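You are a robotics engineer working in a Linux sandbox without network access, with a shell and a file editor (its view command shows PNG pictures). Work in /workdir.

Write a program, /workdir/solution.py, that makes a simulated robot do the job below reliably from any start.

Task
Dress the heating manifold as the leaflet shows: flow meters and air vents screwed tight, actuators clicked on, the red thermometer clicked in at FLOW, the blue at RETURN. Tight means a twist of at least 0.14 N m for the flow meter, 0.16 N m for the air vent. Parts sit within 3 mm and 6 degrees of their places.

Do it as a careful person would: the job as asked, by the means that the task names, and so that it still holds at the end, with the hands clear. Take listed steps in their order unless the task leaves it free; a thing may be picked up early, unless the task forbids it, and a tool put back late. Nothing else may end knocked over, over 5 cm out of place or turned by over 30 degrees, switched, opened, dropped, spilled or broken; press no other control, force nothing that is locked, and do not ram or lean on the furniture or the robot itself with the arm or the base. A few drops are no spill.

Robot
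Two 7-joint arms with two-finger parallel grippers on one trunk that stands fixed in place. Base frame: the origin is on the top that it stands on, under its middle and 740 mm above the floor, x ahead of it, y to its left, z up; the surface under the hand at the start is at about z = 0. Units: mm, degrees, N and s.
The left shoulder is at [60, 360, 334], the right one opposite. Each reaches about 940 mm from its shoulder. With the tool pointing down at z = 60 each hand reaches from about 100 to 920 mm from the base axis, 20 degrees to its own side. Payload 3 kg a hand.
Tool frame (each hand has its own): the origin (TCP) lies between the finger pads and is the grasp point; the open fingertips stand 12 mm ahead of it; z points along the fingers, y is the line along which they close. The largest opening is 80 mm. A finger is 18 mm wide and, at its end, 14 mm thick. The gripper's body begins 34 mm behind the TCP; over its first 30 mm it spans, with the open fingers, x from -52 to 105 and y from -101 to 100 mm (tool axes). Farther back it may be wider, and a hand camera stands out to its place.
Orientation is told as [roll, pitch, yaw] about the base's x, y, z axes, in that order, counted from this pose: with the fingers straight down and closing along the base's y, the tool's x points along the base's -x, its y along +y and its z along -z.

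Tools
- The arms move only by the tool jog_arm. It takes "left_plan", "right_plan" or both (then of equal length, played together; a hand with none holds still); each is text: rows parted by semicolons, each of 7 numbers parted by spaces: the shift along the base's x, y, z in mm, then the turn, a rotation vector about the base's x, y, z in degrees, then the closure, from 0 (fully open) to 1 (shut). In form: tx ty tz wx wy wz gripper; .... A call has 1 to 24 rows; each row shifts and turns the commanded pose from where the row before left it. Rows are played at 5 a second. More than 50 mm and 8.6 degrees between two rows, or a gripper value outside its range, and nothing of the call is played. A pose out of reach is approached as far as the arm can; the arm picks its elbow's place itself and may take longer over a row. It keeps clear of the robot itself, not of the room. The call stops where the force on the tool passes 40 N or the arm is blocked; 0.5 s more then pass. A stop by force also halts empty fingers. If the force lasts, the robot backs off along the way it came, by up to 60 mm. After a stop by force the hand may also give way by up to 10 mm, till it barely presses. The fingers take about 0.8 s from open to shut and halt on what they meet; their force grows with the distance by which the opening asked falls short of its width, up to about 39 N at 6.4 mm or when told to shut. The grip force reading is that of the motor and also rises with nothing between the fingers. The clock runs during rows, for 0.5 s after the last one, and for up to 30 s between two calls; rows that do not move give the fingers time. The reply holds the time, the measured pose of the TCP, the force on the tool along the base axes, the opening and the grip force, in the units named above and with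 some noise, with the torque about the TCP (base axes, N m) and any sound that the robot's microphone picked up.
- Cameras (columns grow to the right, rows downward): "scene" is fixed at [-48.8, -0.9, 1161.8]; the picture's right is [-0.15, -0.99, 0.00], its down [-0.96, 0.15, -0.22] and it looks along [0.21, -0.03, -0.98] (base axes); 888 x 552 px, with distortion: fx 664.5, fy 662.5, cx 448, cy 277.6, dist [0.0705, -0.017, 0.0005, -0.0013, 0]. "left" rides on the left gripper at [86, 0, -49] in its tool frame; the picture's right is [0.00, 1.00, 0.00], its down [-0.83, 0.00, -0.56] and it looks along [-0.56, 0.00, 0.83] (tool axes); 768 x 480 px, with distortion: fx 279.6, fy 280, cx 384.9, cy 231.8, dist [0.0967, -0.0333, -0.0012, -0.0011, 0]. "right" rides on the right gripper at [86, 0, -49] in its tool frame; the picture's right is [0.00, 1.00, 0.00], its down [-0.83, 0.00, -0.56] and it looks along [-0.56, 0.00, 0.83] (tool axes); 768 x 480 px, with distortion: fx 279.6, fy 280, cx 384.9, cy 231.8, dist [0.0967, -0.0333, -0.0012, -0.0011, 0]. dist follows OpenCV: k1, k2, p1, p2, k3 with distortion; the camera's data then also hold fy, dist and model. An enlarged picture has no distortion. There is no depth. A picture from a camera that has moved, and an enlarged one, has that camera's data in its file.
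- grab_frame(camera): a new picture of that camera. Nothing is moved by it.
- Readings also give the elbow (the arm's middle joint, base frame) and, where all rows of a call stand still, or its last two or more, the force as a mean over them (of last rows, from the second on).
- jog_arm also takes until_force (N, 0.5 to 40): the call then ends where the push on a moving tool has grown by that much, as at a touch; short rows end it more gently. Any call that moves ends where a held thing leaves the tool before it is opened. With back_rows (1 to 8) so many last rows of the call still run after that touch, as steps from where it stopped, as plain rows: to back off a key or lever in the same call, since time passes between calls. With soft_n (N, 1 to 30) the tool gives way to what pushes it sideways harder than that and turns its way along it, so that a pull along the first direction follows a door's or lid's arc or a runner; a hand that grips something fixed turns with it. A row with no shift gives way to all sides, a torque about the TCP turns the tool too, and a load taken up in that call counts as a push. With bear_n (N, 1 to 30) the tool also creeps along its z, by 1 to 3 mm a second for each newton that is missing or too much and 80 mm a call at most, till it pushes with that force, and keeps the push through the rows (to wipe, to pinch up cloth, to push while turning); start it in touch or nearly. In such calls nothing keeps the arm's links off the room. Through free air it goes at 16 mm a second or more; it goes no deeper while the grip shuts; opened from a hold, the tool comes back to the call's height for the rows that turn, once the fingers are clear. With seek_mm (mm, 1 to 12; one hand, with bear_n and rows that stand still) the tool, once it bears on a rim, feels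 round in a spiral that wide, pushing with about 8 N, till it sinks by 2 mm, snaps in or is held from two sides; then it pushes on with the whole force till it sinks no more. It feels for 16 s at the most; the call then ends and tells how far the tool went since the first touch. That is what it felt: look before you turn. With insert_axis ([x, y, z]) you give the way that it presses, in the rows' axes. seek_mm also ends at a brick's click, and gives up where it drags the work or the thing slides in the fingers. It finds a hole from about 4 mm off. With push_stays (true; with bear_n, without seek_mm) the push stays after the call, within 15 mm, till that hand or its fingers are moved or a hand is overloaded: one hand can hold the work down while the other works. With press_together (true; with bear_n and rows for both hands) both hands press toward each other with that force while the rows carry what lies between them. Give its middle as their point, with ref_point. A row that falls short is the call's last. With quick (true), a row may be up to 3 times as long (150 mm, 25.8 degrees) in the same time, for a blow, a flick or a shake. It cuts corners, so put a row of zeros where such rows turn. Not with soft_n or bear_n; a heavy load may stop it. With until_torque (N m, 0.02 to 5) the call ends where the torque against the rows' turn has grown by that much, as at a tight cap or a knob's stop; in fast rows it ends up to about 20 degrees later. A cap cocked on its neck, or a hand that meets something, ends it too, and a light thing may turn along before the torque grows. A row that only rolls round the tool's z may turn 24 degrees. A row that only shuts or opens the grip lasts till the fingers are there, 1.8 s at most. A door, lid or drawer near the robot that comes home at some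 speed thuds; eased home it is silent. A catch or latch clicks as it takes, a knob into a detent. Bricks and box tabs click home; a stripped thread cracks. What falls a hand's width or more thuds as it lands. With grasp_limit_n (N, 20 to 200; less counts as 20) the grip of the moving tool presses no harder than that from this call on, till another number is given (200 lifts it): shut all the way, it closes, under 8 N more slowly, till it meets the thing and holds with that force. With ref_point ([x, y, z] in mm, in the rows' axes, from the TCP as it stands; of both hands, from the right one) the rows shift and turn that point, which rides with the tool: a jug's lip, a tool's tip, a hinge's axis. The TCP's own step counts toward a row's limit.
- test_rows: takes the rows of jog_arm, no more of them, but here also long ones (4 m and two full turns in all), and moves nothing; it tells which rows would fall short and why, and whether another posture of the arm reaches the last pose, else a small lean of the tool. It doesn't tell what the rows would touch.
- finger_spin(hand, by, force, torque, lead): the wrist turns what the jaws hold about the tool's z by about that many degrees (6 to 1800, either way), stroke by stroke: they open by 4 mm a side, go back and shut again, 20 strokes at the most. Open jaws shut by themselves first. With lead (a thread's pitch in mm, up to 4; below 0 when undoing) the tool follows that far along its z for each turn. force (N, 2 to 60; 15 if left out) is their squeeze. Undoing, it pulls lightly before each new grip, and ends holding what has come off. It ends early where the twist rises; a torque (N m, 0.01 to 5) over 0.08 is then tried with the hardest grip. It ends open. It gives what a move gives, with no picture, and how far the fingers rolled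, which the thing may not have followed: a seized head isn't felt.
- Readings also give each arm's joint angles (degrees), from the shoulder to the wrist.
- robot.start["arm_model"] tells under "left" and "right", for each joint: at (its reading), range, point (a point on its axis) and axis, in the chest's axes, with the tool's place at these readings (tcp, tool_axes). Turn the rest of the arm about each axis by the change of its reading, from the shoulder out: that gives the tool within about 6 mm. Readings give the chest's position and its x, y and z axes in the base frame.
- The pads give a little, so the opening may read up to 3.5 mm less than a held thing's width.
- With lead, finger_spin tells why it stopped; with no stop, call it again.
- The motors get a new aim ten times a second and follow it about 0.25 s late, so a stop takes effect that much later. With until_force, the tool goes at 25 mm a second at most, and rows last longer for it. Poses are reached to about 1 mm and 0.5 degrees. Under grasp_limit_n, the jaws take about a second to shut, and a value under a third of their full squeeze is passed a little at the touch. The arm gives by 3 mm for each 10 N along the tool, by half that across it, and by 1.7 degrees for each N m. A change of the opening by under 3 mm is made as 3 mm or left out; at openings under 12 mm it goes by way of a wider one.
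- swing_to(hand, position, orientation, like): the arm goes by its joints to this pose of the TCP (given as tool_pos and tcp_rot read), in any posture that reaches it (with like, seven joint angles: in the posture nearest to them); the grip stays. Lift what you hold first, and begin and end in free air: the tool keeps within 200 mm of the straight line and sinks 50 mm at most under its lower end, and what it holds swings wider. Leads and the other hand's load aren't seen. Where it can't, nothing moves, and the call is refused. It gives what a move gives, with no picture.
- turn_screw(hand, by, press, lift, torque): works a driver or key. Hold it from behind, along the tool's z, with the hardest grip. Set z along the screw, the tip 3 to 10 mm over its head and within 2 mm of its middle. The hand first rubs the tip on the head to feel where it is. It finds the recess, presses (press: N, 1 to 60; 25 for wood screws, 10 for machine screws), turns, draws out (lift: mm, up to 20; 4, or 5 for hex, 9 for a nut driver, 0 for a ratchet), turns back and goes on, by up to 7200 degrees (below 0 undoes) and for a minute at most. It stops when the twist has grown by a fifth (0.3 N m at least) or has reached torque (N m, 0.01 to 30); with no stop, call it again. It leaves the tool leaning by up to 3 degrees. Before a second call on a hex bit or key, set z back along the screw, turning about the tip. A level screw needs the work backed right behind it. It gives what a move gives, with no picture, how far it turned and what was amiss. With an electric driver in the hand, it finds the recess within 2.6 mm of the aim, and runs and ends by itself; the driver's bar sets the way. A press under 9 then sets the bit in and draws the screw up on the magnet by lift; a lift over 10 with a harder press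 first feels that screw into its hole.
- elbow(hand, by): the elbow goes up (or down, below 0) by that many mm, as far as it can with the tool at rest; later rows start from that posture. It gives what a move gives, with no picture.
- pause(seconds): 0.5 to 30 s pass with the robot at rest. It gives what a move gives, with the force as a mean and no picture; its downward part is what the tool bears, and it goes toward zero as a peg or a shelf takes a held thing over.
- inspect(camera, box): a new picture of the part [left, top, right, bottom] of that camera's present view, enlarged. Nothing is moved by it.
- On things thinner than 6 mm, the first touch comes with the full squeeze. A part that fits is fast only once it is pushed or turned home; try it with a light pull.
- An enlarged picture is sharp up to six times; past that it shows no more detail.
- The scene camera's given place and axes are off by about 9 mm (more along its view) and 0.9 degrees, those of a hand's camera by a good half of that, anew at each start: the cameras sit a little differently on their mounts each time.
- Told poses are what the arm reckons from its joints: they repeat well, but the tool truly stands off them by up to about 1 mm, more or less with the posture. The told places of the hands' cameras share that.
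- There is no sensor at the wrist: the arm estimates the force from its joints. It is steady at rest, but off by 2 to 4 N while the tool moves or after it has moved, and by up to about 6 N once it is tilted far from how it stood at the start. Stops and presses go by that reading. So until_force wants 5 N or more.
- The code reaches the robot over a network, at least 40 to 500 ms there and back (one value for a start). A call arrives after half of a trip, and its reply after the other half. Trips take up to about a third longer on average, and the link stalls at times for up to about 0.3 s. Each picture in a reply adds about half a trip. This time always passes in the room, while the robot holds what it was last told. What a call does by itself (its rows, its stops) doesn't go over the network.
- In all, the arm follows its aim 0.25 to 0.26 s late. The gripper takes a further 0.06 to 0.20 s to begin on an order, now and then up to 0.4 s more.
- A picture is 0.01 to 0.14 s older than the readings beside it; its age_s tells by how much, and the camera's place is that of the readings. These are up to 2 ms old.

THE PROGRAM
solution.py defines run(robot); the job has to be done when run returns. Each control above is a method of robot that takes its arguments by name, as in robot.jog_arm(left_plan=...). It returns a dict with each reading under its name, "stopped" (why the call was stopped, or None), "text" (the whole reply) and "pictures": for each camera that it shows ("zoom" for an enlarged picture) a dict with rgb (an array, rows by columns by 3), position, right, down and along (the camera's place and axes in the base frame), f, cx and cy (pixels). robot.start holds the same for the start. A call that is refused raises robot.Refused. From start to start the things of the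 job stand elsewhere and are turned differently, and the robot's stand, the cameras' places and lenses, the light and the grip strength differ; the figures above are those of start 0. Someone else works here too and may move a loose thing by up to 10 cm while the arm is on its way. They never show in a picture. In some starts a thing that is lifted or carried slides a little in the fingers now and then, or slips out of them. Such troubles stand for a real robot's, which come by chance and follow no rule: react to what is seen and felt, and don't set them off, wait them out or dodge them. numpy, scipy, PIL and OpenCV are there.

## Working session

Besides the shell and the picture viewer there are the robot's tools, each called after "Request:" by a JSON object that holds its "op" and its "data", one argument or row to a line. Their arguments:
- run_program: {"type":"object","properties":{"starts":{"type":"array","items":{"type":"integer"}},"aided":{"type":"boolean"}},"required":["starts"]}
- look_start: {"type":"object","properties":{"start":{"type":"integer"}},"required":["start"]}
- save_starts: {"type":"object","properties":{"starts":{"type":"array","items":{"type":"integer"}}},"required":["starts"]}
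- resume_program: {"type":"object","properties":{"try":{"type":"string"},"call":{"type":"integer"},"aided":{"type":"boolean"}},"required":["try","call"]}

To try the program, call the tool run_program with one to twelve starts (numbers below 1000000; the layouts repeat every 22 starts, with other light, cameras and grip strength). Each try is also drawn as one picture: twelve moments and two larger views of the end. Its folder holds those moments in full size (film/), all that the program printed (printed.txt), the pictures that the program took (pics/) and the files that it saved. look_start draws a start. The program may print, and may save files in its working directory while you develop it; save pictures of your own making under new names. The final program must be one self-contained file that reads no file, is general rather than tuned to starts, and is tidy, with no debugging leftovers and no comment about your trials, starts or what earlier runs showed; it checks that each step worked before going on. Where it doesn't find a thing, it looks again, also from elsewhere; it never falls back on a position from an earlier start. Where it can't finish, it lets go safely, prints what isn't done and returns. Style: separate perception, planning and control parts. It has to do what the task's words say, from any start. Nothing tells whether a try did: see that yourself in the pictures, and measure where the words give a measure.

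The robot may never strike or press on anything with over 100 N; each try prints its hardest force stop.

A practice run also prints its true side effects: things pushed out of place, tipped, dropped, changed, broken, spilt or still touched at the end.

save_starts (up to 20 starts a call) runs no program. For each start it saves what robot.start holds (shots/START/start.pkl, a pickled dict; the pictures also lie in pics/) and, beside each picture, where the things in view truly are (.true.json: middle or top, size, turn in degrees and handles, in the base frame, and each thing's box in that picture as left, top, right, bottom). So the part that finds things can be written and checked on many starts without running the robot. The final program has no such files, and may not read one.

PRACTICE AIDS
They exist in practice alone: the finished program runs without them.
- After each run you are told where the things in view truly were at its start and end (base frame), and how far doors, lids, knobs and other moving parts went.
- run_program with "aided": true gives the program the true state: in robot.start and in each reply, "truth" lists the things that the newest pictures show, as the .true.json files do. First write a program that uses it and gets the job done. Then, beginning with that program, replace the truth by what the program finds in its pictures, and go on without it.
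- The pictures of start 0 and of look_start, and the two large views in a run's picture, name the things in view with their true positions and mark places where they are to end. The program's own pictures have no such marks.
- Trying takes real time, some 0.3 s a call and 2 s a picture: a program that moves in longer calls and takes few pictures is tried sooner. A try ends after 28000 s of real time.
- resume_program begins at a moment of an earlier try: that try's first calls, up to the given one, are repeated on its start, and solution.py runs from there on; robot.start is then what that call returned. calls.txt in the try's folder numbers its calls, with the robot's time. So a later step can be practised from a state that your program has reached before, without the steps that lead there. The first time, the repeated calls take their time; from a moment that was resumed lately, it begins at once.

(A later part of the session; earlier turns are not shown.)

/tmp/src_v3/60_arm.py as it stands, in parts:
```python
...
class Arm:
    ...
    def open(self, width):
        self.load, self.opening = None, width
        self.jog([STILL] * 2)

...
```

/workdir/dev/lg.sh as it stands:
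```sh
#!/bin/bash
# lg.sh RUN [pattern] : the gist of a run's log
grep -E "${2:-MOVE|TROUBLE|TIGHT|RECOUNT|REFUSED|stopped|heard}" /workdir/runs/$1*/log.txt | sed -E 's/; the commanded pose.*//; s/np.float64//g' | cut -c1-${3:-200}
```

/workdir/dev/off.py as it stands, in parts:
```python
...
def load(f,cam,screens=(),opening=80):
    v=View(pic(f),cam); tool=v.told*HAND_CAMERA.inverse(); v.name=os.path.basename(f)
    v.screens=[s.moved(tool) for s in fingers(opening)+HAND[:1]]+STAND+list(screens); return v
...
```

```bash
cd /workdir && ls runs | tail -8; dev/lg.sh 039_start50 'MOVE|TROUBLE|RECOUNT|stopped|locate_' 170 | head -250
```

```text
037_start49
037_start57
038_start49
039_start44
039_start46
039_start47
039_start50
039_start51
[50] RECOUNT gone [] new 18 missing ['flow meter', 'actuator'] cpu 65
[50] MOVE air vent ^ right h35 t0 s0 r0 [ 481.3 -269.8   27. ] tilt 0 -> [180.  50.  27.] cost 0.0 -0.0 cpu 69
[55]   locate_resting air vent d=[-2.4  1.6  0. ] ang=0.0 s=0.63
[65]   locate_held d=[-5.1  0.7 -0.7] ang=[-0.5  1.5  0. ] s=0.27
[65] TROUBLE the air vent does not sit in the fingers as it should
[80] RECOUNT gone [('adapter ring', [320.0, -34.0, 26.0], 90)] new [('adapter ring', [486.0, -351.0, 6.0], 0), ('actuator', [381.0, -448.0, 26.0], 0)] missing ['flow mete
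[80] MOVE air vent ^ right h35 t0 s0 r0 [ 478.9 -268.2   27. ] tilt 0 -> [180.  50.  27.] cost 0.0 -0.0 cpu 82
[85]   locate_resting air vent d=[0.4 1.9 0. ] ang=0.0 s=0.62
[95]   locate_held d=[-2.1  1.  -0.4] ang=[-0.4  2.7  0. ] s=0.30
[95] TROUBLE the air vent does not sit in the fingers as it should
[110] RECOUNT gone [] new [] missing ['flow meter'] cpu 84
[110] MOVE air vent ^ right h35 t0 s0 r0 [ 479.3 -266.3   27. ] tilt 0 -> [180.  50.  27.] cost 0.0 -0.0 cpu 86
[115]   locate_resting air vent d=[-1.7  0.8  0. ] ang=0.0 s=0.59
[125]   locate_held d=[-3.1  1.1  0.3] ang=[-0.5  3.4  0. ] s=0.27
[125] TROUBLE the air vent does not sit in the fingers as it should
[140] RECOUNT gone [] new [] missing ['flow meter'] cpu 89
[140] MOVE air vent ^ right h35 t0 s0 r0 [ 477.6 -265.5   27. ] tilt 0 -> [280. 100.  27.] cost 0.0 0.0 cpu 91
[145]   locate_resting air vent d=[-0.2  2.1  0. ] ang=0.0 s=0.64
[154]   locate_held d=[-2.3  1.  -0.1] ang=[ 0.1 -1.4 -0. ] s=0.23
[154] TROUBLE the air vent does not sit in the fingers as it should
[168] RECOUNT gone [] new [] missing ['flow meter'] cpu 94
[168] MOVE air vent ^ right h35 t0 s0 r0 [ 477.4 -263.4   27. ] tilt 0 -> [280. 100.  27.] cost 0.0 0.0 cpu 96
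[173]   locate_resting air vent d=[-2.  1.  0.] ang=0.0 s=0.62
[182]   locate_held d=[-2.7  0.9  0.1] ang=[-0.3 -1.8 -0. ] s=0.24
[182] TROUBLE the air vent does not sit in the fingers as it should
[196] RECOUNT gone [] new [] missing ['flow meter'] cpu 99
[196] MOVE air vent ^ right h35 t0 s0 r0 [ 475.3 -262.4   27. ] tilt 0 -> [280. 100.  27.] cost 0.1 0.0 cpu 101
[201]   locate_resting air vent d=[-4.  -2.6  0. ] ang=0.0 s=0.60
[211]   locate_held d=[-0.5  1.   0.4] ang=[ 0.  -1.6 -0. ] s=0.23
[211] TROUBLE the air vent does not sit in the fingers as it should
[225] RECOUNT gone [] new [] missing ['flow meter'] cpu 104
[225] MOVE air vent ^ left h35 t0 s0 r0 [ 471.4 -265.1   27. ] tilt 0 -> [530. 350.  27.] cost 0.1 0.1 cpu 105
[233]   locate_resting air vent d=[ 2.  -1.3  0. ] ang=0.0 s=0.89
[243]   locate_held d=[-0.8 -0.6 -0. ] ang=[0.2 0.6 0. ] s=0.66
[248]   locate_resting air vent d=[ 0.2 -0.1  0. ] ang=0.0 s=0.90
[248] MOVE air vent ~ left h28 t-70 s0 r12 [ 470.1 -147.4   16. ] tilt 90 -> [480. 500.  16.] cost 2.9 0.1 cpu 107
[256]   locate_resting air vent d=[ 0.  -0.1  0. ] ang=0.3 s=0.82
[271]   locate_resting air vent d=[-0.4  4.5  0. ] ang=0.1 s=0.80
[271] MOVE adapter ring ^ right h9.5 t0 s0 r0 [ 486.4 -350.7    5.5] tilt 0 -> [580.  200.    5.5] cost 0.1 0.2 cpu 110
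[280]   locate_resting adapter ring d=[-1.9  3.2  0. ] ang=0.0 s=0.71
[290]   locate_held d=[  6.6   1.3 -10.8] ang=[ 0.6 -1.2  0. ] s=0.78
[295]   locate_resting adapter ring d=[1.3 0.1 0. ] ang=0.0 s=0.65
[295] MOVE flow meter 1 right h44 t0 s0 r0 [399.4  83.3  28. ] tilt 0 -> [374.6 -65.9  94.5] cost 0.1 0.1 cpu 113
[301]   locate_resting flow meter d=[-1.7  1.8  0. ] ang=0.0 s=0.64
[309]   locate_held d=[-2.4  0.7 -4. ] ang=[0.2 5.3 0. ] s=0.60
[310]   locate_guide d=[0.9 1.5 0. ]
[314] * jog_arm r {'bear_n': 10, 'seek_mm': 4} t=539 [372.9 -66.2 115.3] F [-0.6 -0.9  2.8] w 15.4 q7 24.1 T -0.18 the right tool went since the first touch: [0.1, 0.0, 0
[315] * jog_arm r  t=540 [371.1 -66.9 125.8] F [-0.2  0.   1.6] w 15.2 q7 22.4 T 0.01 stopped in row 2 (right hand): the force on the tool passed its limit at 40 N (the r
[316]   locate_held d=[7.8 0.8 4.7] ang=[ 0.9 -1.6 -0.1] s=0.76
[317]   locate_guide d=[0. 0. 0.]
[318] * jog_arm r {'until_force': 16} t=543 [371.4 -66.9 125.9] F [-0.8  0.   1.8] w 15.2 q7 20.3 T -0.01 stopped in row 2 (right hand): the force on the tool changed by 
[320] TROUBLE the right arm does not get to its place
[321] * jog_arm r  t=546 [385.3 -65.1 171.2] F [-0.5 -1.1  1.2] w 0.0 q7 18.6 T -0.37 stopped in row 3 (right hand): the held thing left the tool
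[321] TROUBLE the flow meter slipped out of the fingers
[325]   locate_fitted flow meter d=[0.  0.4 9.3] ang=0.3 s=0.57
[328] RECOUNT gone [('flow meter', [445.0, 205.0, 11.0], 97)] new [] missing ['flow meter'] cpu 116
[382] RECOUNT gone [('actuator', [381.0, -448.0, 26.0], 0)] new [('flow meter', [446.0, 205.0, 11.0], 97), ('flow meter', [254.0, 105.0, 11.0], 97)] missing ['actuator'] 
[382] MOVE flow meter 1 right h44 t0 s0 r0 [373.8 -65.7 103.8] tilt 0 -> [374.6 -65.9  94.5] cost 0.0 0.1 cpu 138
[386]   locate_fitted flow meter d=[ 0.  -0.4 -2.5] ang=0.9 s=0.74
[392] * finger_spin r {'by': -1800, 'force': 40, 'lead': -1.5} t=683 [375.  -65.3 122.9] F [-1.3  0.7  0.3] w 15.4 q7 -184.6 T -0.23 fingers rolled: -350.0 | strokes: 3 |
[400]   locate_held d=[-0.3  1.1 -1.4] ang=[-0.1  4.1 -0. ] s=0.50
[401]   locate_guide d=[0.3 1.4 0. ]
[405] * jog_arm r {'bear_n': 10, 'seek_mm': 4} t=709 [374.3 -65.9 118.2] F [-1.3 -1.8  2.2] w 15.4 q7 -4.5 T -0.18 the right tool went since the first touch: [0.1, 0.0, 0
[406] * jog_arm r  t=710 [373.5 -67.1 123.7] F [-0.2 -1.4  2.2] w 15.4 q7 -4.5 T -0.12 stopped in row 2 (right hand): the force on the tool passed its limit at 41 N (the 
[407]   locate_held d=[ 6.9  1.3 -0.3] ang=[ 1.1 -1.8 -0.1] s=0.75
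[408]   locate_guide d=[ 0.1 -0.   0. ]
[409] * jog_arm r {'until_force': 16} t=713 [373.7 -66.9 123.7] F [0.  0.  1.8] w 15.4 q7 -6.4 T -0.11 stopped in row 2 (right hand): the force on the tool changed by as 
[411] TROUBLE the right arm does not get to its place
[412] * jog_arm r  t=716 [379.5 -60.4 131.7] F [0.8 2.6 1. ] w 14.7 q7 -7.4 T -0.23 stopped in row 3 (right hand): the force on the tool passed its limit at 42 N (the rea
[413] * swing_to r  t=717 [378.1 -63.4 155.1] F [0.8 0.6 1.8] w 0.0 q7 -12.8 T -0.27 stopped (right hand): the held thing left the tool
[413] TROUBLE the flow meter slipped out of the fingers
[418]   locate_fitted flow meter d=[-0.5  0.   7.4] ang=0.5 s=0.73
[424] RECOUNT gone [('actuator', [449.0, -458.0, 20.0], 90), ('adapter ring', [393.0, -260.0, 26.0], 90)] new [('adapter ring', [348.0, -34.0, 26.0], 90)] missing ['actua
[424] MOVE flow meter 1 right h44 t0 s0 r0 [373.6 -65.9 101.9] tilt 0 -> [374.6 -65.9  94.5] cost 0.0 0.0 cpu 147
[428]   locate_fitted flow meter d=[-0.1 -0.2 -1.4] ang=0.8 s=0.80
[434] * finger_spin r {'by': -1800, 'force': 40, 'lead': -1.5} t=770 [376.4 -64.6 122.3] F [-0.6  1.1  0.8] w 15.4 q7 -186.3 T -0.21 fingers rolled: -171.0 | strokes: 3 |
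[441]   locate_held d=[-3.   0.4 -1.4] ang=[ 0.5  2.1 -0. ] s=0.30
[441] TROUBLE the flow meter does not sit in the fingers as it should
[444] * jog_arm r {'until_force': 10} t=787 [374.4 -66.6 116.8] F [ 1.2 -1.   2.9] w 15.4 q7 -17.4 T -0.13 stopped in row 4 (right hand): the force on the tool changed by
[452] RECOUNT gone [('actuator', [595.0, -399.0, 20.0], 90)] new [('actuator', [521.0, -100.0, 26.0], 180)] missing ['actuator'] cpu 158
[452] MOVE flow meter 1 right h44 t0 s0 r0 [373.4 -65.9 100.5] tilt 1 -> [374.6 -65.9  94.5] cost 0.0 0.0 cpu 158
[456]   locate_fitted flow meter d=[ 0.4 -0.1 -1.3] ang=0.8 s=0.74
[462] * finger_spin r {'by': -1800, 'force': 40, 'lead': -1.5} t=835 [375.8 -65.  120.3] F [ 0.6 -0.4  0.3] w 15.4 q7 -186.6 T -0.27 fingers rolled: -111.0 | strokes: 3 |
[469]   locate_held d=[-0.2  0.7 -2.9] ang=[-0.2  9.9 -0. ] s=0.41
[469] TROUBLE the flow meter does not sit in the fingers as it should
[472] * jog_arm r {'until_force': 10} t=853 [375.2 -65.8 116.2] F [-0.1 -0.1  2.3] w 15.4 q7 -76.2 T -0.07 stopped in row 4 (right hand): the force on the tool changed by
[480] RECOUNT gone [] new [('actuator', [531.0, -15.0, 20.0], 90)] missing ['actuator'] cpu 168
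[480] MOVE flow meter 1 right h44 t0 s0 r0 [373.4 -65.9  99.2] tilt 1 -> [374.6 -65.9  94.5] cost 0.1 0.1 cpu 168
[484]   locate_fitted flow meter d=[ 0.2 -0.3 -0.6] ang=1.2 s=0.70
[494] * jog_arm r {'until_force': 10} t=1092 [375.1 -65.2 123.4] F [-0.6  0.1  3.6] w 15.4 q7 -190.3 T -0.16 stopped in row 2 (right hand): the force on the tool changed 
[494] TROUBLE the flow meter is stuck
[504] RECOUNT gone [] new [] missing ['actuator'] cpu 174
[504] MOVE flow meter 1 left h44 t0 s0 r0 [373.3 -66.3  98.6] tilt 1 -> [374.6 -65.9  94.5] cost 0.1 0.1 cpu 174
[509]   locate_fitted flow meter d=[ 0.3  0.5 -1.4] ang=0.5 s=0.88
[515] * finger_spin l {'by': -1800, 'force': 40, 'lead': -1.5} t=1143 [373.7 -64.4 118.7] F [-0.9  0.2 -1. ] w 15.4 q7 115.0 T -0.2 fingers rolled: -250.0 | strokes: 2 | 
[524]   locate_held d=[ 1.2  0.8 -1.1] ang=[ 0.1 -0.7  0. ] s=0.89
[525]   locate_guide d=[ 0.1 -0.2  0. ]
[537] * finger_spin l {'by': 480, 'force': 15, 'lead': 1.5, 'torque': 0.25} t=1266 [374.5 -65.2 111.8] F [-2.4 -1.2  0.2] w 25.3 q7 -99.4 T -0.09 fingers rolled: 267.0 | 
[558]   locate_fitted flow meter d=[ 0.1 -0.1 -0.3] ang=0.1 s=0.87
[558] MOVE actuator ~ right h16 t180 s0 r0 [520.7 -99.5  26.5] tilt 180 -> [ 380.  -550.    26.5] cost 0.8 0.0 cpu 182
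[565]   locate_resting actuator d=[-6.1  0.5  0. ] ang=0.0 s=0.13
[565] TROUBLE the actuator is not where it was expected
[573] RECOUNT gone [('flow meter', [347.0, 113.0, 11.0], 97), ('flow meter', [254.0, 105.0, 11.0], 97), ('actuator', [531.0, -15.0, 20.0], 90)] new [] missing ['flow mete
[624] RECOUNT gone [] new [('flow meter', [254.0, 105.0, 11.0], 97), ('flow meter', [347.0, 114.0, 11.0], 97), ('actuator', [587.0, -403.0, 20.0], 90), ('actuator', [448.
[624] MOVE flow meter ~ left h11 t-90 s0 r0 [347.  113.7  11. ] tilt 97 -> [380. 400.  11.] cost 0.2 0.7 cpu 214
[629]   locate_resting flow meter d=[ 0.2 -0.1 -0. ] ang=0.6 s=0.89
[638] * jog_arm l {'until_force': 12} t=1447 [363.3 399.3  14.5] F [-2.2 -2.1  1. ] w 23.1 q7 -15.3 T -0.08 stopped in row 2 (left hand): the force on the tool changed by
[641]   locate_resting flow meter d=[-0.1 -3.   0. ] ang=0.6 s=0.87
[641] MOVE flow meter ^ left h42 t72 s0 r0 [379.9 397.   11. ] tilt 97 -> [330. 550.  28.] cost 0.2 0.1 cpu 217
[646]   locate_resting flow meter d=[-0.3 -0.1  0. ] ang=0.0 s=0.83
[654]   locate_held d=[-0.8 -0.7  0.4] ang=[-0.   0.1 -0.1] s=0.87
[659]   locate_resting flow meter d=[0.2 0.3 0. ] ang=0.0 s=0.93
[659] MOVE flow meter 2 left h44 t0 s0 r0 [330.2 550.3  28. ] tilt 0 -> [ 374.9 -115.9   94.5] cost 0.7 0.0 cpu 219
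[667]   locate_resting flow meter d=[0.5 0.3 0. ] ang=0.0 s=0.85
[677]   locate_held d=[ 0.7  0.6 -0.4] ang=[ 0.1  0.1 -0. ] s=0.83
[678]   locate_guide d=[ 0.2 -0.1  0. ]
[690] * finger_spin l {'by': 480, 'force': 15, 'lead': 1.5, 'torque': 0.25} t=1616 [ 374.5 -115.7  110.5] F [-3.8 -1.  -0.2] w 25.3 q7 -65.9 T -0.17 fingers rolled: 210.0
[711]   locate_fitted flow meter d=[-0.2 -0.2  0.1] ang=0.2 s=0.89
[711] MOVE flow meter ^ right h42 t72 s0 r0 [445.6 204.6  11. ] tilt 97 -> [430. 150.  28.] cost 0.3 0.4 cpu 222
[720]   locate_resting flow meter d=[-1.   4.9  0. ] ang=1.2 s=0.64
[730]   locate_held d=[-4.1  1.5 -5.2] ang=[-0.1 -4.8 -0.2] s=0.27
[730] TROUBLE the flow meter does not sit in the fingers as it should
[746] RECOUNT gone [] new [] missing [] cpu 224
[746] MOVE flow meter ^ right h42 t72 s0 r0 [444.6 209.5  11. ] tilt 97 -> [430. 150.  28.] cost 0.2 0.4 cpu 226
[752]   locate_resting flow meter d=[-2.6 -1.3 -0. ] ang=1.1 s=0.67
[762]   locate_held d=[-1.   0.4  0.8] ang=[ 0. -0.  0.] s=0.07
[762] TROUBLE the flow meter does not sit in the fingers as it should
[778] RECOUNT gone [] new [] missing [] cpu 227
[778] MOVE flow meter ^ right h42 t72 s0 r0 [442.  208.2  11. ] tilt 97 -> [430. 150.  28.] cost 0.2 0.4 cpu 229
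[784]   locate_resting flow meter d=[-3.2  3.   0. ] ang=0.8 s=0.68
[794]   locate_held d=[ 0.7  0.9 -8.7] ang=[ 0.1 -0.6  0.2] s=0.26
[794] TROUBLE the flow meter does not sit in the fingers as it should
[810] RECOUNT gone [] new [] missing [] cpu 230
[810] MOVE flow meter ^ right h42 t72 s0 r0 [438.8 211.2  11. ] tilt 97 -> [ 330. -550.   28.] cost 0.2 0.1 cpu 232
[815]   locate_resting flow meter d=[0.1 2.7 0. ] ang=0.3 s=0.63
[826]   locate_held d=[ 0.   0.9 -6.3] ang=[ 0.2 -2.8  0.6] s=0.33
[826] TROUBLE the flow meter does not sit in the fingers as it should
[842] RECOUNT gone [] new [] missing [] cpu 234
[842] MOVE flow meter ^ right h42 t72 s0 r0 [439.  213.9  11. ] tilt 97 -> [ 330. -550.   28.] cost 0.2 0.1 cpu 236
[847]   locate_resting flow meter d=[ 1.7 -2.3  0. ] ang=0.3 s=0.65
[858]   locate_held d=[ 2.   0.9 -1.6] ang=[0.1 9.5 0.2] s=0.35
[858] TROUBLE the flow meter does not sit in the fingers as it should
[875] RECOUNT gone [] new [] missing [] cpu 238
[875] MOVE flow meter ^ right h42 t72 s0 r0 [440.7 211.6  11. ] tilt 97 -> [ 330. -550.   28.] cost 0.2 0.1 cpu 240
[881]   locate_resting flow meter d=[ 0.4 -1.1 -0. ] ang=1.3 s=0.65
[892]   locate_held d=[  9.9   1.3 -11.2] ang=[-0.3  1.2 -1. ] s=0.48
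[897]   locate_resting flow meter d=[ 6.6 -1.   0. ] ang=0.0 s=0.74
[897] MOVE flow meter 3 right h44 t0 s0 r0 [ 336.6 -551.    28. ] tilt 0 -> [ 375.1 -165.9   94.5] cost 0.5 0.0 cpu 243
[905]   locate_resting flow meter d=[-5.7  3.3  0. ] ang=0.0 s=0.62
[914]   locate_held d=[ 0.6  1.3 -3.2] ang=[-0.1  4.7  0. ] s=0.56
[915]   locate_guide d=[-0.3  1.5  0. ]
[919] * jog_arm r {'bear_n': 10, 'seek_mm': 4} t=1992 [ 375.4 -164.7  115.7] F [-0.2 -0.1  1.5] w 15.4 q7 -20.1 T 0.07 the right tool went since the first touch: [0.0, 0.
[920] * jog_arm r  t=1993 [ 374.8 -165.3  120.7] F [-0.7  0.3  6.4] w 15.0 q7 -20.2 T -0.11 stopped in row 2 (right hand): the force on the tool passed its limit at 40 N 
[921]   locate_held d=[3.  0.6 3.7] ang=[ 1.8  0.8 -0.1] s=0.64
[922]   locate_guide d=[0.3 1.6 0. ]
[927] * jog_arm r {'bear_n': 10, 'seek_mm': 4} t=2014 [ 376.4 -164.4  120.1] F [-1.2  1.2  2.3] w 15.4 q7 -25.0 T -0.08 the right tool went since the first touch: [0.0, -
[928] * jog_arm r  t=2015 [ 375.1 -165.3  128.7] F [-1.8 -0.6  1.4] w 15.2 q7 -23.0 T -0.2 stopped in row 3 (right hand): the force on the tool passed its limit at 40 N (
[929]   locate_held d=[ 7.  -0.2  2.9] ang=[ 0.6 -0.5 -0.1] s=0.78
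[930]   locate_guide d=[0. 0. 0.]
[931] * jog_arm r {'until_force': 16} t=2017 [ 375.8 -164.9  128.8] F [-2.2 -0.1  2.6] w 15.2 q7 -23.7 T -0.19 stopped in row 2 (right hand): the force on the tool change
[933] TROUBLE the right arm does not get to its place
[934] * jog_arm r  t=2021 [ 386.3 -156.2  138.7] F [ 6.6  4.7 10.7] w 0.0 q7 -25.8 T -0.26 stopped in row 2 (right hand): the force on the tool passed its limit at 40 N (
[934] TROUBLE the flow meter slipped out of the fingers
[939]   locate_fitted flow meter d=[-0.8  0.8  5.1] ang=1.3 s=0.61
[942] RECOUNT gone [('locking collar', [332.0, 243.0, 8.0], 0)] new [] missing ['locking collar'] cpu 246
[942] MOVE flow meter 3 right h44 t0 s0 r0 [ 374.4 -165.7   99.6] tilt 1 -> [ 375.1 -165.9   94.5] cost 0.0 -0.0 cpu 246
[946]   locate_fitted flow meter d=[-0.3 -0.3 -0.4] ang=0.9 s=0.71
[952] * finger_spin r {'by': -1800, 'force': 40, 'lead': -1.5} t=2065 [ 375.5 -166.   120.5] F [-0.8 -0.8  1.5] w 15.4 q7 -182.6 T -0.22 fingers rolled: -330.0 | strokes:
[959]   locate_held d=[ 3.   0.8 -6.6] ang=[-0.4  1.  -0. ] s=0.38
[959] TROUBLE the flow meter does not sit in the fingers as it should
[962] * jog_arm r {'until_force': 10} t=2083 [ 375.  -165.2  115.3] F [-0.2 -1.3  3.6] w 15.4 q7 -31.2 T 0.07 stopped in row 4 (right hand): the force on the tool changed
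[967] RECOUNT gone [('adapter ring', [194.0, -416.0, 6.0], 0)] new [('adapter ring', [533.0, 13.0, 16.0], 90)] missing ['locking collar'] cpu 248
[967] MOVE flow meter 3 right h44 t0 s0 r0 [ 374.1 -165.5   99.2] tilt 1 -> [ 375.1 -165.9   94.5] cost 0.0 -0.0 cpu 248
[971]   locate_fitted flow meter d=[-0.  -0.1  0.7] ang=1.0 s=0.75
[977] * finger_spin r {'by': -1800, 'force': 40, 'lead': -1.5} t=2134 [ 376.6 -165.   121.5] F [-0.6 -1.   2. ] w 15.4 q7 -189.4 T -0.25 fingers rolled: -341.0 | strokes:
[984]   locate_held d=[-1.7  1.  -2.9] ang=[-0.3  3.8 -0. ] s=0.39
[984] TROUBLE the flow meter does not sit in the fingers as it should
[992] RECOUNT gone [] new [] missing ['locking collar'] cpu 250
[992] MOVE flow meter 3 left h44 t0 s0 r0 [ 373.7 -165.2   99.8] tilt 1 -> [ 375.1 -165.9   94.5] cost 0.0 0.0 cpu 250
[998]   locate_fitted flow meter d=[ 0.4 -0.1 -1.8] ang=1.0 s=0.57
[1004] * finger_spin l {'by': -1800, 'force': 40, 'lead': -1.5} t=2196 [ 371.7 -169.3  122. ] F [-1.2 -1.8 -1.3] w 15.4 q7 115.5 T -0.04 fingers rolled: -191.0 | strokes:
[1012]   locate_held d=[-7.4  0.3  0. ] ang=[0.4 3.4 0. ] s=0.81
[1013]   locate_guide d=[-0.2 -0.4  0. ]
[1025] * finger_spin l {'by': 480, 'force': 15, 'lead': 1.5, 'torque': 0.25} t=2316 [ 374.8 -165.4  109.8] F [ 0.4 -0.7 -1.1] w 25.3 q7 -40.0 T -0.08 fingers rolled: 84.0
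[1046]   locate_fitted flow meter d=[ 0.3  0.  -0.4] ang=0.1 s=0.87
[1046] MOVE flow meter ~ right h11 t90 s-20 r0 [254.5 105.4  11. ] tilt 97 -> [180. 150.  11.] cost 0.2 0.7 cpu 253
[1054]   locate_resting flow meter d=[-2.8 -0.5 -0. ] ang=0.4 s=0.65
[1065]   locate_resting flow meter d=[-4.3 -3.6  0. ] ang=0.8 s=0.60
[1065] MOVE flow meter ^ left h42 t67 s0 r0 [175.7 146.4  11. ] tilt 97 -> [430. 200.  28.] cost 0.3 0.2 cpu 256
[1072]   locate_resting flow meter d=[ 2.8 -4.6 -0. ] ang=0.0 s=0.84
[1082]   locate_held d=[-0.3 -0.4 -0.2] ang=[-0.2  0.3 -0.4] s=0.90
[1087]   locate_resting flow meter d=[-0.  -0.1  0. ] ang=0.0 s=0.91
[1087] MOVE flow meter 4 left h44 t0 s0 r0 [430.  199.9  28. ] tilt 0 -> [ 375.4 -215.9   94.5] cost 0.1 0.0 cpu 259
[1095]   locate_resting flow meter d=[0.6 0.  0. ] ang=0.0 s=0.86
[1100] * swing_to l  t=2443 [450.9 136.5 121.4] F [-0.5 -2.1  0.6] w 0.0 q7 11.2 T -0.15 stopped (left hand): the held thing left the tool
[1100] TROUBLE the flow meter slipped out of the fingers
[1107] RECOUNT gone [] new [('locking collar', [332.0, 243.0, 8.0], 0), ('flow meter', [393.0, 206.0, 11.0], 97)] missing [] cpu 261
[1107] MOVE flow meter ^ left h42 t72 s0 r0 [393.2 205.6  11. ] tilt 97 -> [430. 150.  28.] cost 1.5 0.3 cpu 263
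[1113]   locate_resting flow meter d=[0.6 0.1 0. ] ang=0.3 s=0.84
[1123]   locate_held d=[ 0.4 -0.7  0. ] ang=[0.  2.3 0.1] s=0.91
[1128]   locate_resting flow meter d=[-0.1 -0.   0. ] ang=0.0 s=0.88
[1128] MOVE flow meter 4 left h44 t0 s0 r0 [429.9 150.   28. ] tilt 0 -> [ 375.4 -215.9   94.5] cost 0.1 0.0 cpu 266
[1135]   locate_resting flow meter d=[0.6 0.3 0. ] ang=0.0 s=0.86
[1144]   locate_held d=[ 0.6  0.5 -0.2] ang=[0.1 0.1 0. ] s=0.87
[1145]   locate_guide d=[-0.2 -0.2  0. ]
[1157] * finger_spin l {'by': 480, 'force': 15, 'lead': 1.5, 'torque': 0.25} t=2622 [ 374.6 -215.3  111.9] F [ 1.1 -0.5 -0.8] w 25.3 q7 -61.9 T -0.17 fingers rolled: 149.
[1178]   locate_fitted flow meter d=[ 0.2 -0.1 -0.5] ang=0.1 s=0.86
[1178] MOVE air vent at FLOW left h37 t0 s0 r0 [530.2 349.9  27. ] tilt 0 -> [ 375.7 -280.9   93.5] cost 0.1 0.0 cpu 269
[1184]   locate_resting air vent d=[0.  0.2 0. ] ang=0.0 s=0.91
[1195]   locate_held d=[0.9 1.  0.3] ang=[-0.2  0.7  0. ] s=0.64
[1196]   locate_guide d=[-0.3 -0.4 -0. ]
[1208] * finger_spin l {'by': 480, 'force': 15, 'lead': 1.5, 'torque': 0.25} t=2790 [ 374.9 -280.3  104.3] F [ 1.1 -0.4 -0.3] w 48.4 q7 -29.3 T -0.18 fingers rolled: 100.
[1229]   locate_fitted air vent d=[ 0.3  0.5 -0.3] ang=0.7 s=0.84
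[1229] MOVE air vent ^ left h34 t70 s0 r0 [479.6 504.5  16. ] tilt 90 -> [480. 500.  27.] cost 0.4 0.3 cpu 272
[1237]   locate_resting air vent d=[-0.1  0.   0. ] ang=0.4 s=0.86
[1245]   locate_held d=[ 0.1 -0.5  1.2] ang=[ 0.1 -0.6  0.3] s=0.95
[1250]   locate_resting air vent d=[ 0.4 -0.2  0. ] ang=0.0 s=0.96
[1250] MOVE air vent at RETURN left h37 t0 s0 r0 [480.4 499.8  27. ] tilt 0 -> [ 285.7 -281.3   93.5] cost 0.0 0.2 cpu 275
[1257]   locate_resting air vent d=[0.2 0.4 0. ] ang=0.0 s=0.91
[1268]   locate_held d=[ 0.9  1.  -0.1] ang=[-0.2  0.6  0. ] s=0.68
[1269]   locate_guide d=[-0.2 -0.2 -0. ]
[1281] * finger_spin l {'by': 480, 'force': 15, 'lead': 1.5, 'torque': 0.25} t=3004 [ 285.  -280.   103.1] F [ 0.  -0.5  0.3] w 49.3 q7 -40.8 T -0.14 fingers rolled: 164.
[1302]   locate_fitted air vent d=[ 0.2  0.4 -0.3] ang=0.7 s=0.84
[1302] MOVE locking collar 1 right h20 t0 s0 r0 [331.5 243.2   8. ] tilt 0 -> [374.6 -65.9  79.5] cost 0.1 0.5 cpu 279
[1310]   locate_resting locking collar d=[1.6 1.3 0. ] ang=0.0 s=0.73
[1318]   locate_held d=[ 0.4  0.8 -6.1] ang=[ 0.4 -2.3 -0. ] s=0.52
[1319]   locate_guide d=[-0.3  0.7  0. ]
[1319] TROUBLE the locking collar has slid too far in the fingers
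[1332] RECOUNT gone [('adapter ring', [581.0, 200.0, 6.0], 0), ('adapter ring', [533.0, 13.0, 16.0], 90)] new [] missing ['adapter ring'] cpu 281
[1332] MOVE locking collar 1 right h20 t0 s0 r0 [333.1 244.5   8. ] tilt 0 -> [374.6 -65.9  79.5] cost 0.1 0.5 cpu 284
[1337]   locate_resting locking collar d=[-1.  -0.7  0. ] ang=0.0 s=0.69
[1345]   locate_held d=[-0.3  0.5 -5.4] ang=[ 0.2 -7.8  0. ] s=0.52
[1346]   locate_guide d=[0.  0.7 0. ]
[1346] TROUBLE the locking collar has slid too far in the fingers
[1359] RECOUNT gone [] new [] missing ['adapter ring'] cpu 286
[1359] MOVE locking collar 1 right h20 t0 s0 r0 [332.  243.8   8. ] tilt 0 -> [374.6 -65.9  79.5] cost 0.1 0.5 cpu 288
[1364]   locate_resting locking collar d=[ 1.  -0.1  0. ] ang=0.0 s=0.72
[1372]   locate_held d=[ 0.3  0.7 -6.4] ang=[ 0.2 -2.4 -0. ] s=0.50
[1373]   locate_guide d=[-0.3  0.7  0. ]
[1373] TROUBLE the locking collar has slid too far in the fingers
[1386] RECOUNT gone [] new [] missing ['adapter ring'] cpu 290
[1386] MOVE locking collar 1 right h20 t0 s0 r0 [333.  243.6   8. ] tilt 0 -> [374.6 -65.9  79.5] cost 0.1 0.4 cpu 293
[1391]   locate_resting locking collar d=[-1.3 -0.6  0. ] ang=0.0 s=0.68
[1391]   locate_resting locking collar d=[3.1 0.4 0. ] ang=0.0 s=0.69
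[1399]   locate_held d=[ 0.2  1.1 -5.5] ang=[-0.3 -7.5 -0. ] s=0.54
[1400]   locate_guide d=[-0.3 -0.1  0. ]
[1400] TROUBLE the locking collar has slid too far in the fingers
[1413] RECOUNT gone [] new [] missing ['adapter ring'] cpu 295
[1413] MOVE locking collar 1 right h20 t0 s0 r0 [333.4 244.    8. ] tilt 0 -> [374.6 -65.9  79.5] cost 0.1 0.5 cpu 297
[1418]   locate_resting locking collar d=[-0.8 -0.8  0. ] ang=0.0 s=0.71
```

```bash
cd /workdir && cat dev/st.py; ls runs/039_start50 | head -20; ls runs/039_start50/pics | head -40; cat > /tmp/cams.py <<'E'
import pickle,sys,glob,numpy as np
from scipy.spatial.transform import Rotation as R
np.set_printoptions(precision=2,suppress=True)
for d in sorted(glob.glob('/workdir/runs/03[3-9]_*/world.pkl')):
    D=pickle.load(open(d,'rb'))
    print(d.split('/')[3])
    for h,e in D['cams'].items():
        print('   ',h,e[0],np.degrees(R.from_matrix(e[1]).as_rotvec()),'man',e[3],np.degrees(np.arctan2(e[4][1,0],e[4][0,0])).round(2))
E
python3 /tmp/cams.py
```

```text
exec(open('/workdir/dev/off.py').read())
KN={k.name:k for k in KINDS}
def state(run,call,n=None):
    f=glob.glob(f'/workdir/runs/{run}*/state{call:04d}.pkl')[0] if call else glob.glob(f'/workdir/runs/{run}*/world.pkl')[0]
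    D=pickle.load(open(f,'rb')); s=start(int(run.split('start')[1])%22)
    w=World({h:Chain(s['arm_model'][h],Pose(s['chest position'],np.transpose(s['chest axes']))) for h in HANDS})
    w.manifold=Manifold(Pose(*D['manifold'])); w.leaflet=Pose(*D['leaflet']); w.surveyed=True; w.joints={h:w.parked(h) for h in HANDS}
    w.parts=[Part(KN[n],Pose(p,Q),s,x) for (n,p,Q),s,x in zip(D['parts'],D['seated'],D['perched'])]
    A=Agenda(w)
    for s,i in zip(A.seats,D.get('seats',[])): s.part=None if i is None else w.parts[i]
    return w,A
def cams_of(run,call):
    D=pickle.load(open(glob.glob(f'/workdir/runs/{run}*/state{call:04d}.pkl')[0],'rb')); C={}
    for h,e in D['cams'].items(): c=C[h]=Camera(); c.error=Pose(*e[:2]); c.table=e[2]
    return C
def view_of(run,call,cam,w,opening=60):
    f=[f for f in glob.glob(f'/workdir/runs/{run}*/pics/*.png') if int(os.path.basename(f).split('_')[0])==call][0]
    return load(f,cam,w.furniture(),opening)
def view_of(run,call,cam,w,opening=60):
    d=glob.glob(f'/workdir/runs/{run}*')[0]
    calls=[int(l.split()[0]) for l in open(d+'/calls.txt') if l.split() and l.split()[-1] in('inspect','grab_frame')]
    fs=sorted((f for f in glob.glob(d+'/pics/*.png') if '/000_' not in f),key=lambda f:int(os.path.basename(f).split('_')[0]))
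    return load(fs[calls.index(call)],cam,w.furniture(),opening)
calls.txt
film
film.png
log.txt
o0055_resting.jpg
o0065_held.jpg
o0085_resting.jpg
o0095_held.jpg
o0115_resting.jpg
o0125_held.jpg
o0145_resting.jpg
o0154_held.jpg
o0173_resting.jpg
o0182_held.jpg
o0201_resting.jpg
o0211_held.jpg
o0233_resting.jpg
o0243_held.jpg
o0248_resting.jpg
o0256_resting.jpg
000_left.json
000_left.png
000_right.json
000_right.png
000_scene.json
000_scene.png
005_left.json
005_left.png
008_left.json
008_left.png
012_left.json
012_left.png
015_left.json
015_left.png
019_left.json
019_left.png
020_zoom.json
020_zoom.png
024_left.json
024_left.png
025_zoom.json
025_zoom.png
028_left.json
028_left.png
029_zoom.json
029_zoom.png
035_right.json
035_right.png
038_right.json
038_right.png
042_right.json
042_right.png
045_right.json
045_right.png
049_right.json
049_right.png
050_zoom.json
050_zoom.png
054_right.json
054_right.png
035_start26
    left [ 5.62 -3.25  1.19] [-0.29 -0.07  0.44] man [284.09 -63.98   0.  ] 0.04
    right [-6.6   2.96 -9.03] [0.19 0.16 0.09] man [285.97 -65.82   0.  ] -0.05
035_start27
    left [-1.92 -1.31 -1.45] [ 0.35 -0.07 -0.06] man [284.48 -15.61   0.  ] 0.05
    right [-1.85  5.12  5.78] [-0.25  0.44  0.4 ] man [284.86 -15.23   0.  ] 0.07
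035_start35
    left [  4.87   0.67 -11.  ] [-0.2  -0.36 -0.42] man [286.79 -65.88   0.  ] -0.06
    right [-1.29  0.32  7.64] [-0.31 -0.09  0.06] man [283.87 -66.53   0.  ] -0.1
037_start45
    left [-1.75  1.86 -2.63] [-0.05 -0.21 -0.04] man [235.33 -65.74   0.  ] 0.22
    right [3.91 1.57 8.03] [-0.01  0.19 -0.55] man [234.29 -64.19   0.  ] -0.01
037_start48
    left [-0.1  -6.78  2.05] [ 0.19 -0.04  0.19] man [286.32 -66.08   0.  ] 0.16
    right [ 5.23 -0.14 -6.34] [-0.18  0.09 -0.  ] man [285.46 -65.58   0.  ] -0.1
037_start49
    left [-4.23 -1.76  4.18] [-0.27 -0.12 -0.3 ] man [284.04 -15.35   0.  ] 0.05
    right [-0.8   1.77 -5.88] [ 0.24 -0.59 -0.21] man [284.98 -13.64   0.  ] -0.12
037_start57
    left [-0.3  -6.54 -6.05] [ 0.02 -0.2   0.48] man [284.41 -65.26   0.  ] 0.03
    right [-2.52  6.45  1.91] [ 0.08 -0.03 -0.08] man [285.32 -64.98   0.  ] -0.01
039_start44
    left [2.78 0.61 5.03] [-0.03  0.13 -0.44] man [283.6  -16.65   0.  ] 0.25
    right [  0.16   1.69 -10.53] [-0.04  0.37  0.02] man [284.69 -14.38   0.  ] 0.02
039_start46
    left [-2.95 -4.97 -7.25] [-0.11  0.11  0.7 ] man [284.15 -64.65   0.  ] 0.0
    right [ 6.84  0.99 -4.37] [-0.17 -0.21  0.1 ] man [285.78 -64.2    0.  ] -0.1
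039_start47
    left [ 2.37 -2.22  1.44] [-0.33  0.31 -0.01] man [285.34 135.42   0.  ] 0.09
    right [-1.33  1.01  4.24] [-0.22 -0.01 -0.04] man [285.15 134.42   0.  ] -0.01
039_start50
    left [ 0.55  0.54 -3.86] [ 0.45  0.09 -0.32] man [285.38 -65.77   0.  ] 0.05
    right [-3.46 -2.57  5.91] [-0.76 -0.49 -0.72] man [283.87 -66.86   0.  ] 0.53
039_start51
    left [5.21 7.37 0.7 ] [ 0.01 -0.21 -0.42] man [285.22 -66.02   0.  ] 0.12
    right [-0.45  5.66 -8.11] [-0.46 -0.09  0.12] man [283.74 -65.06   0.  ] -0.07
```

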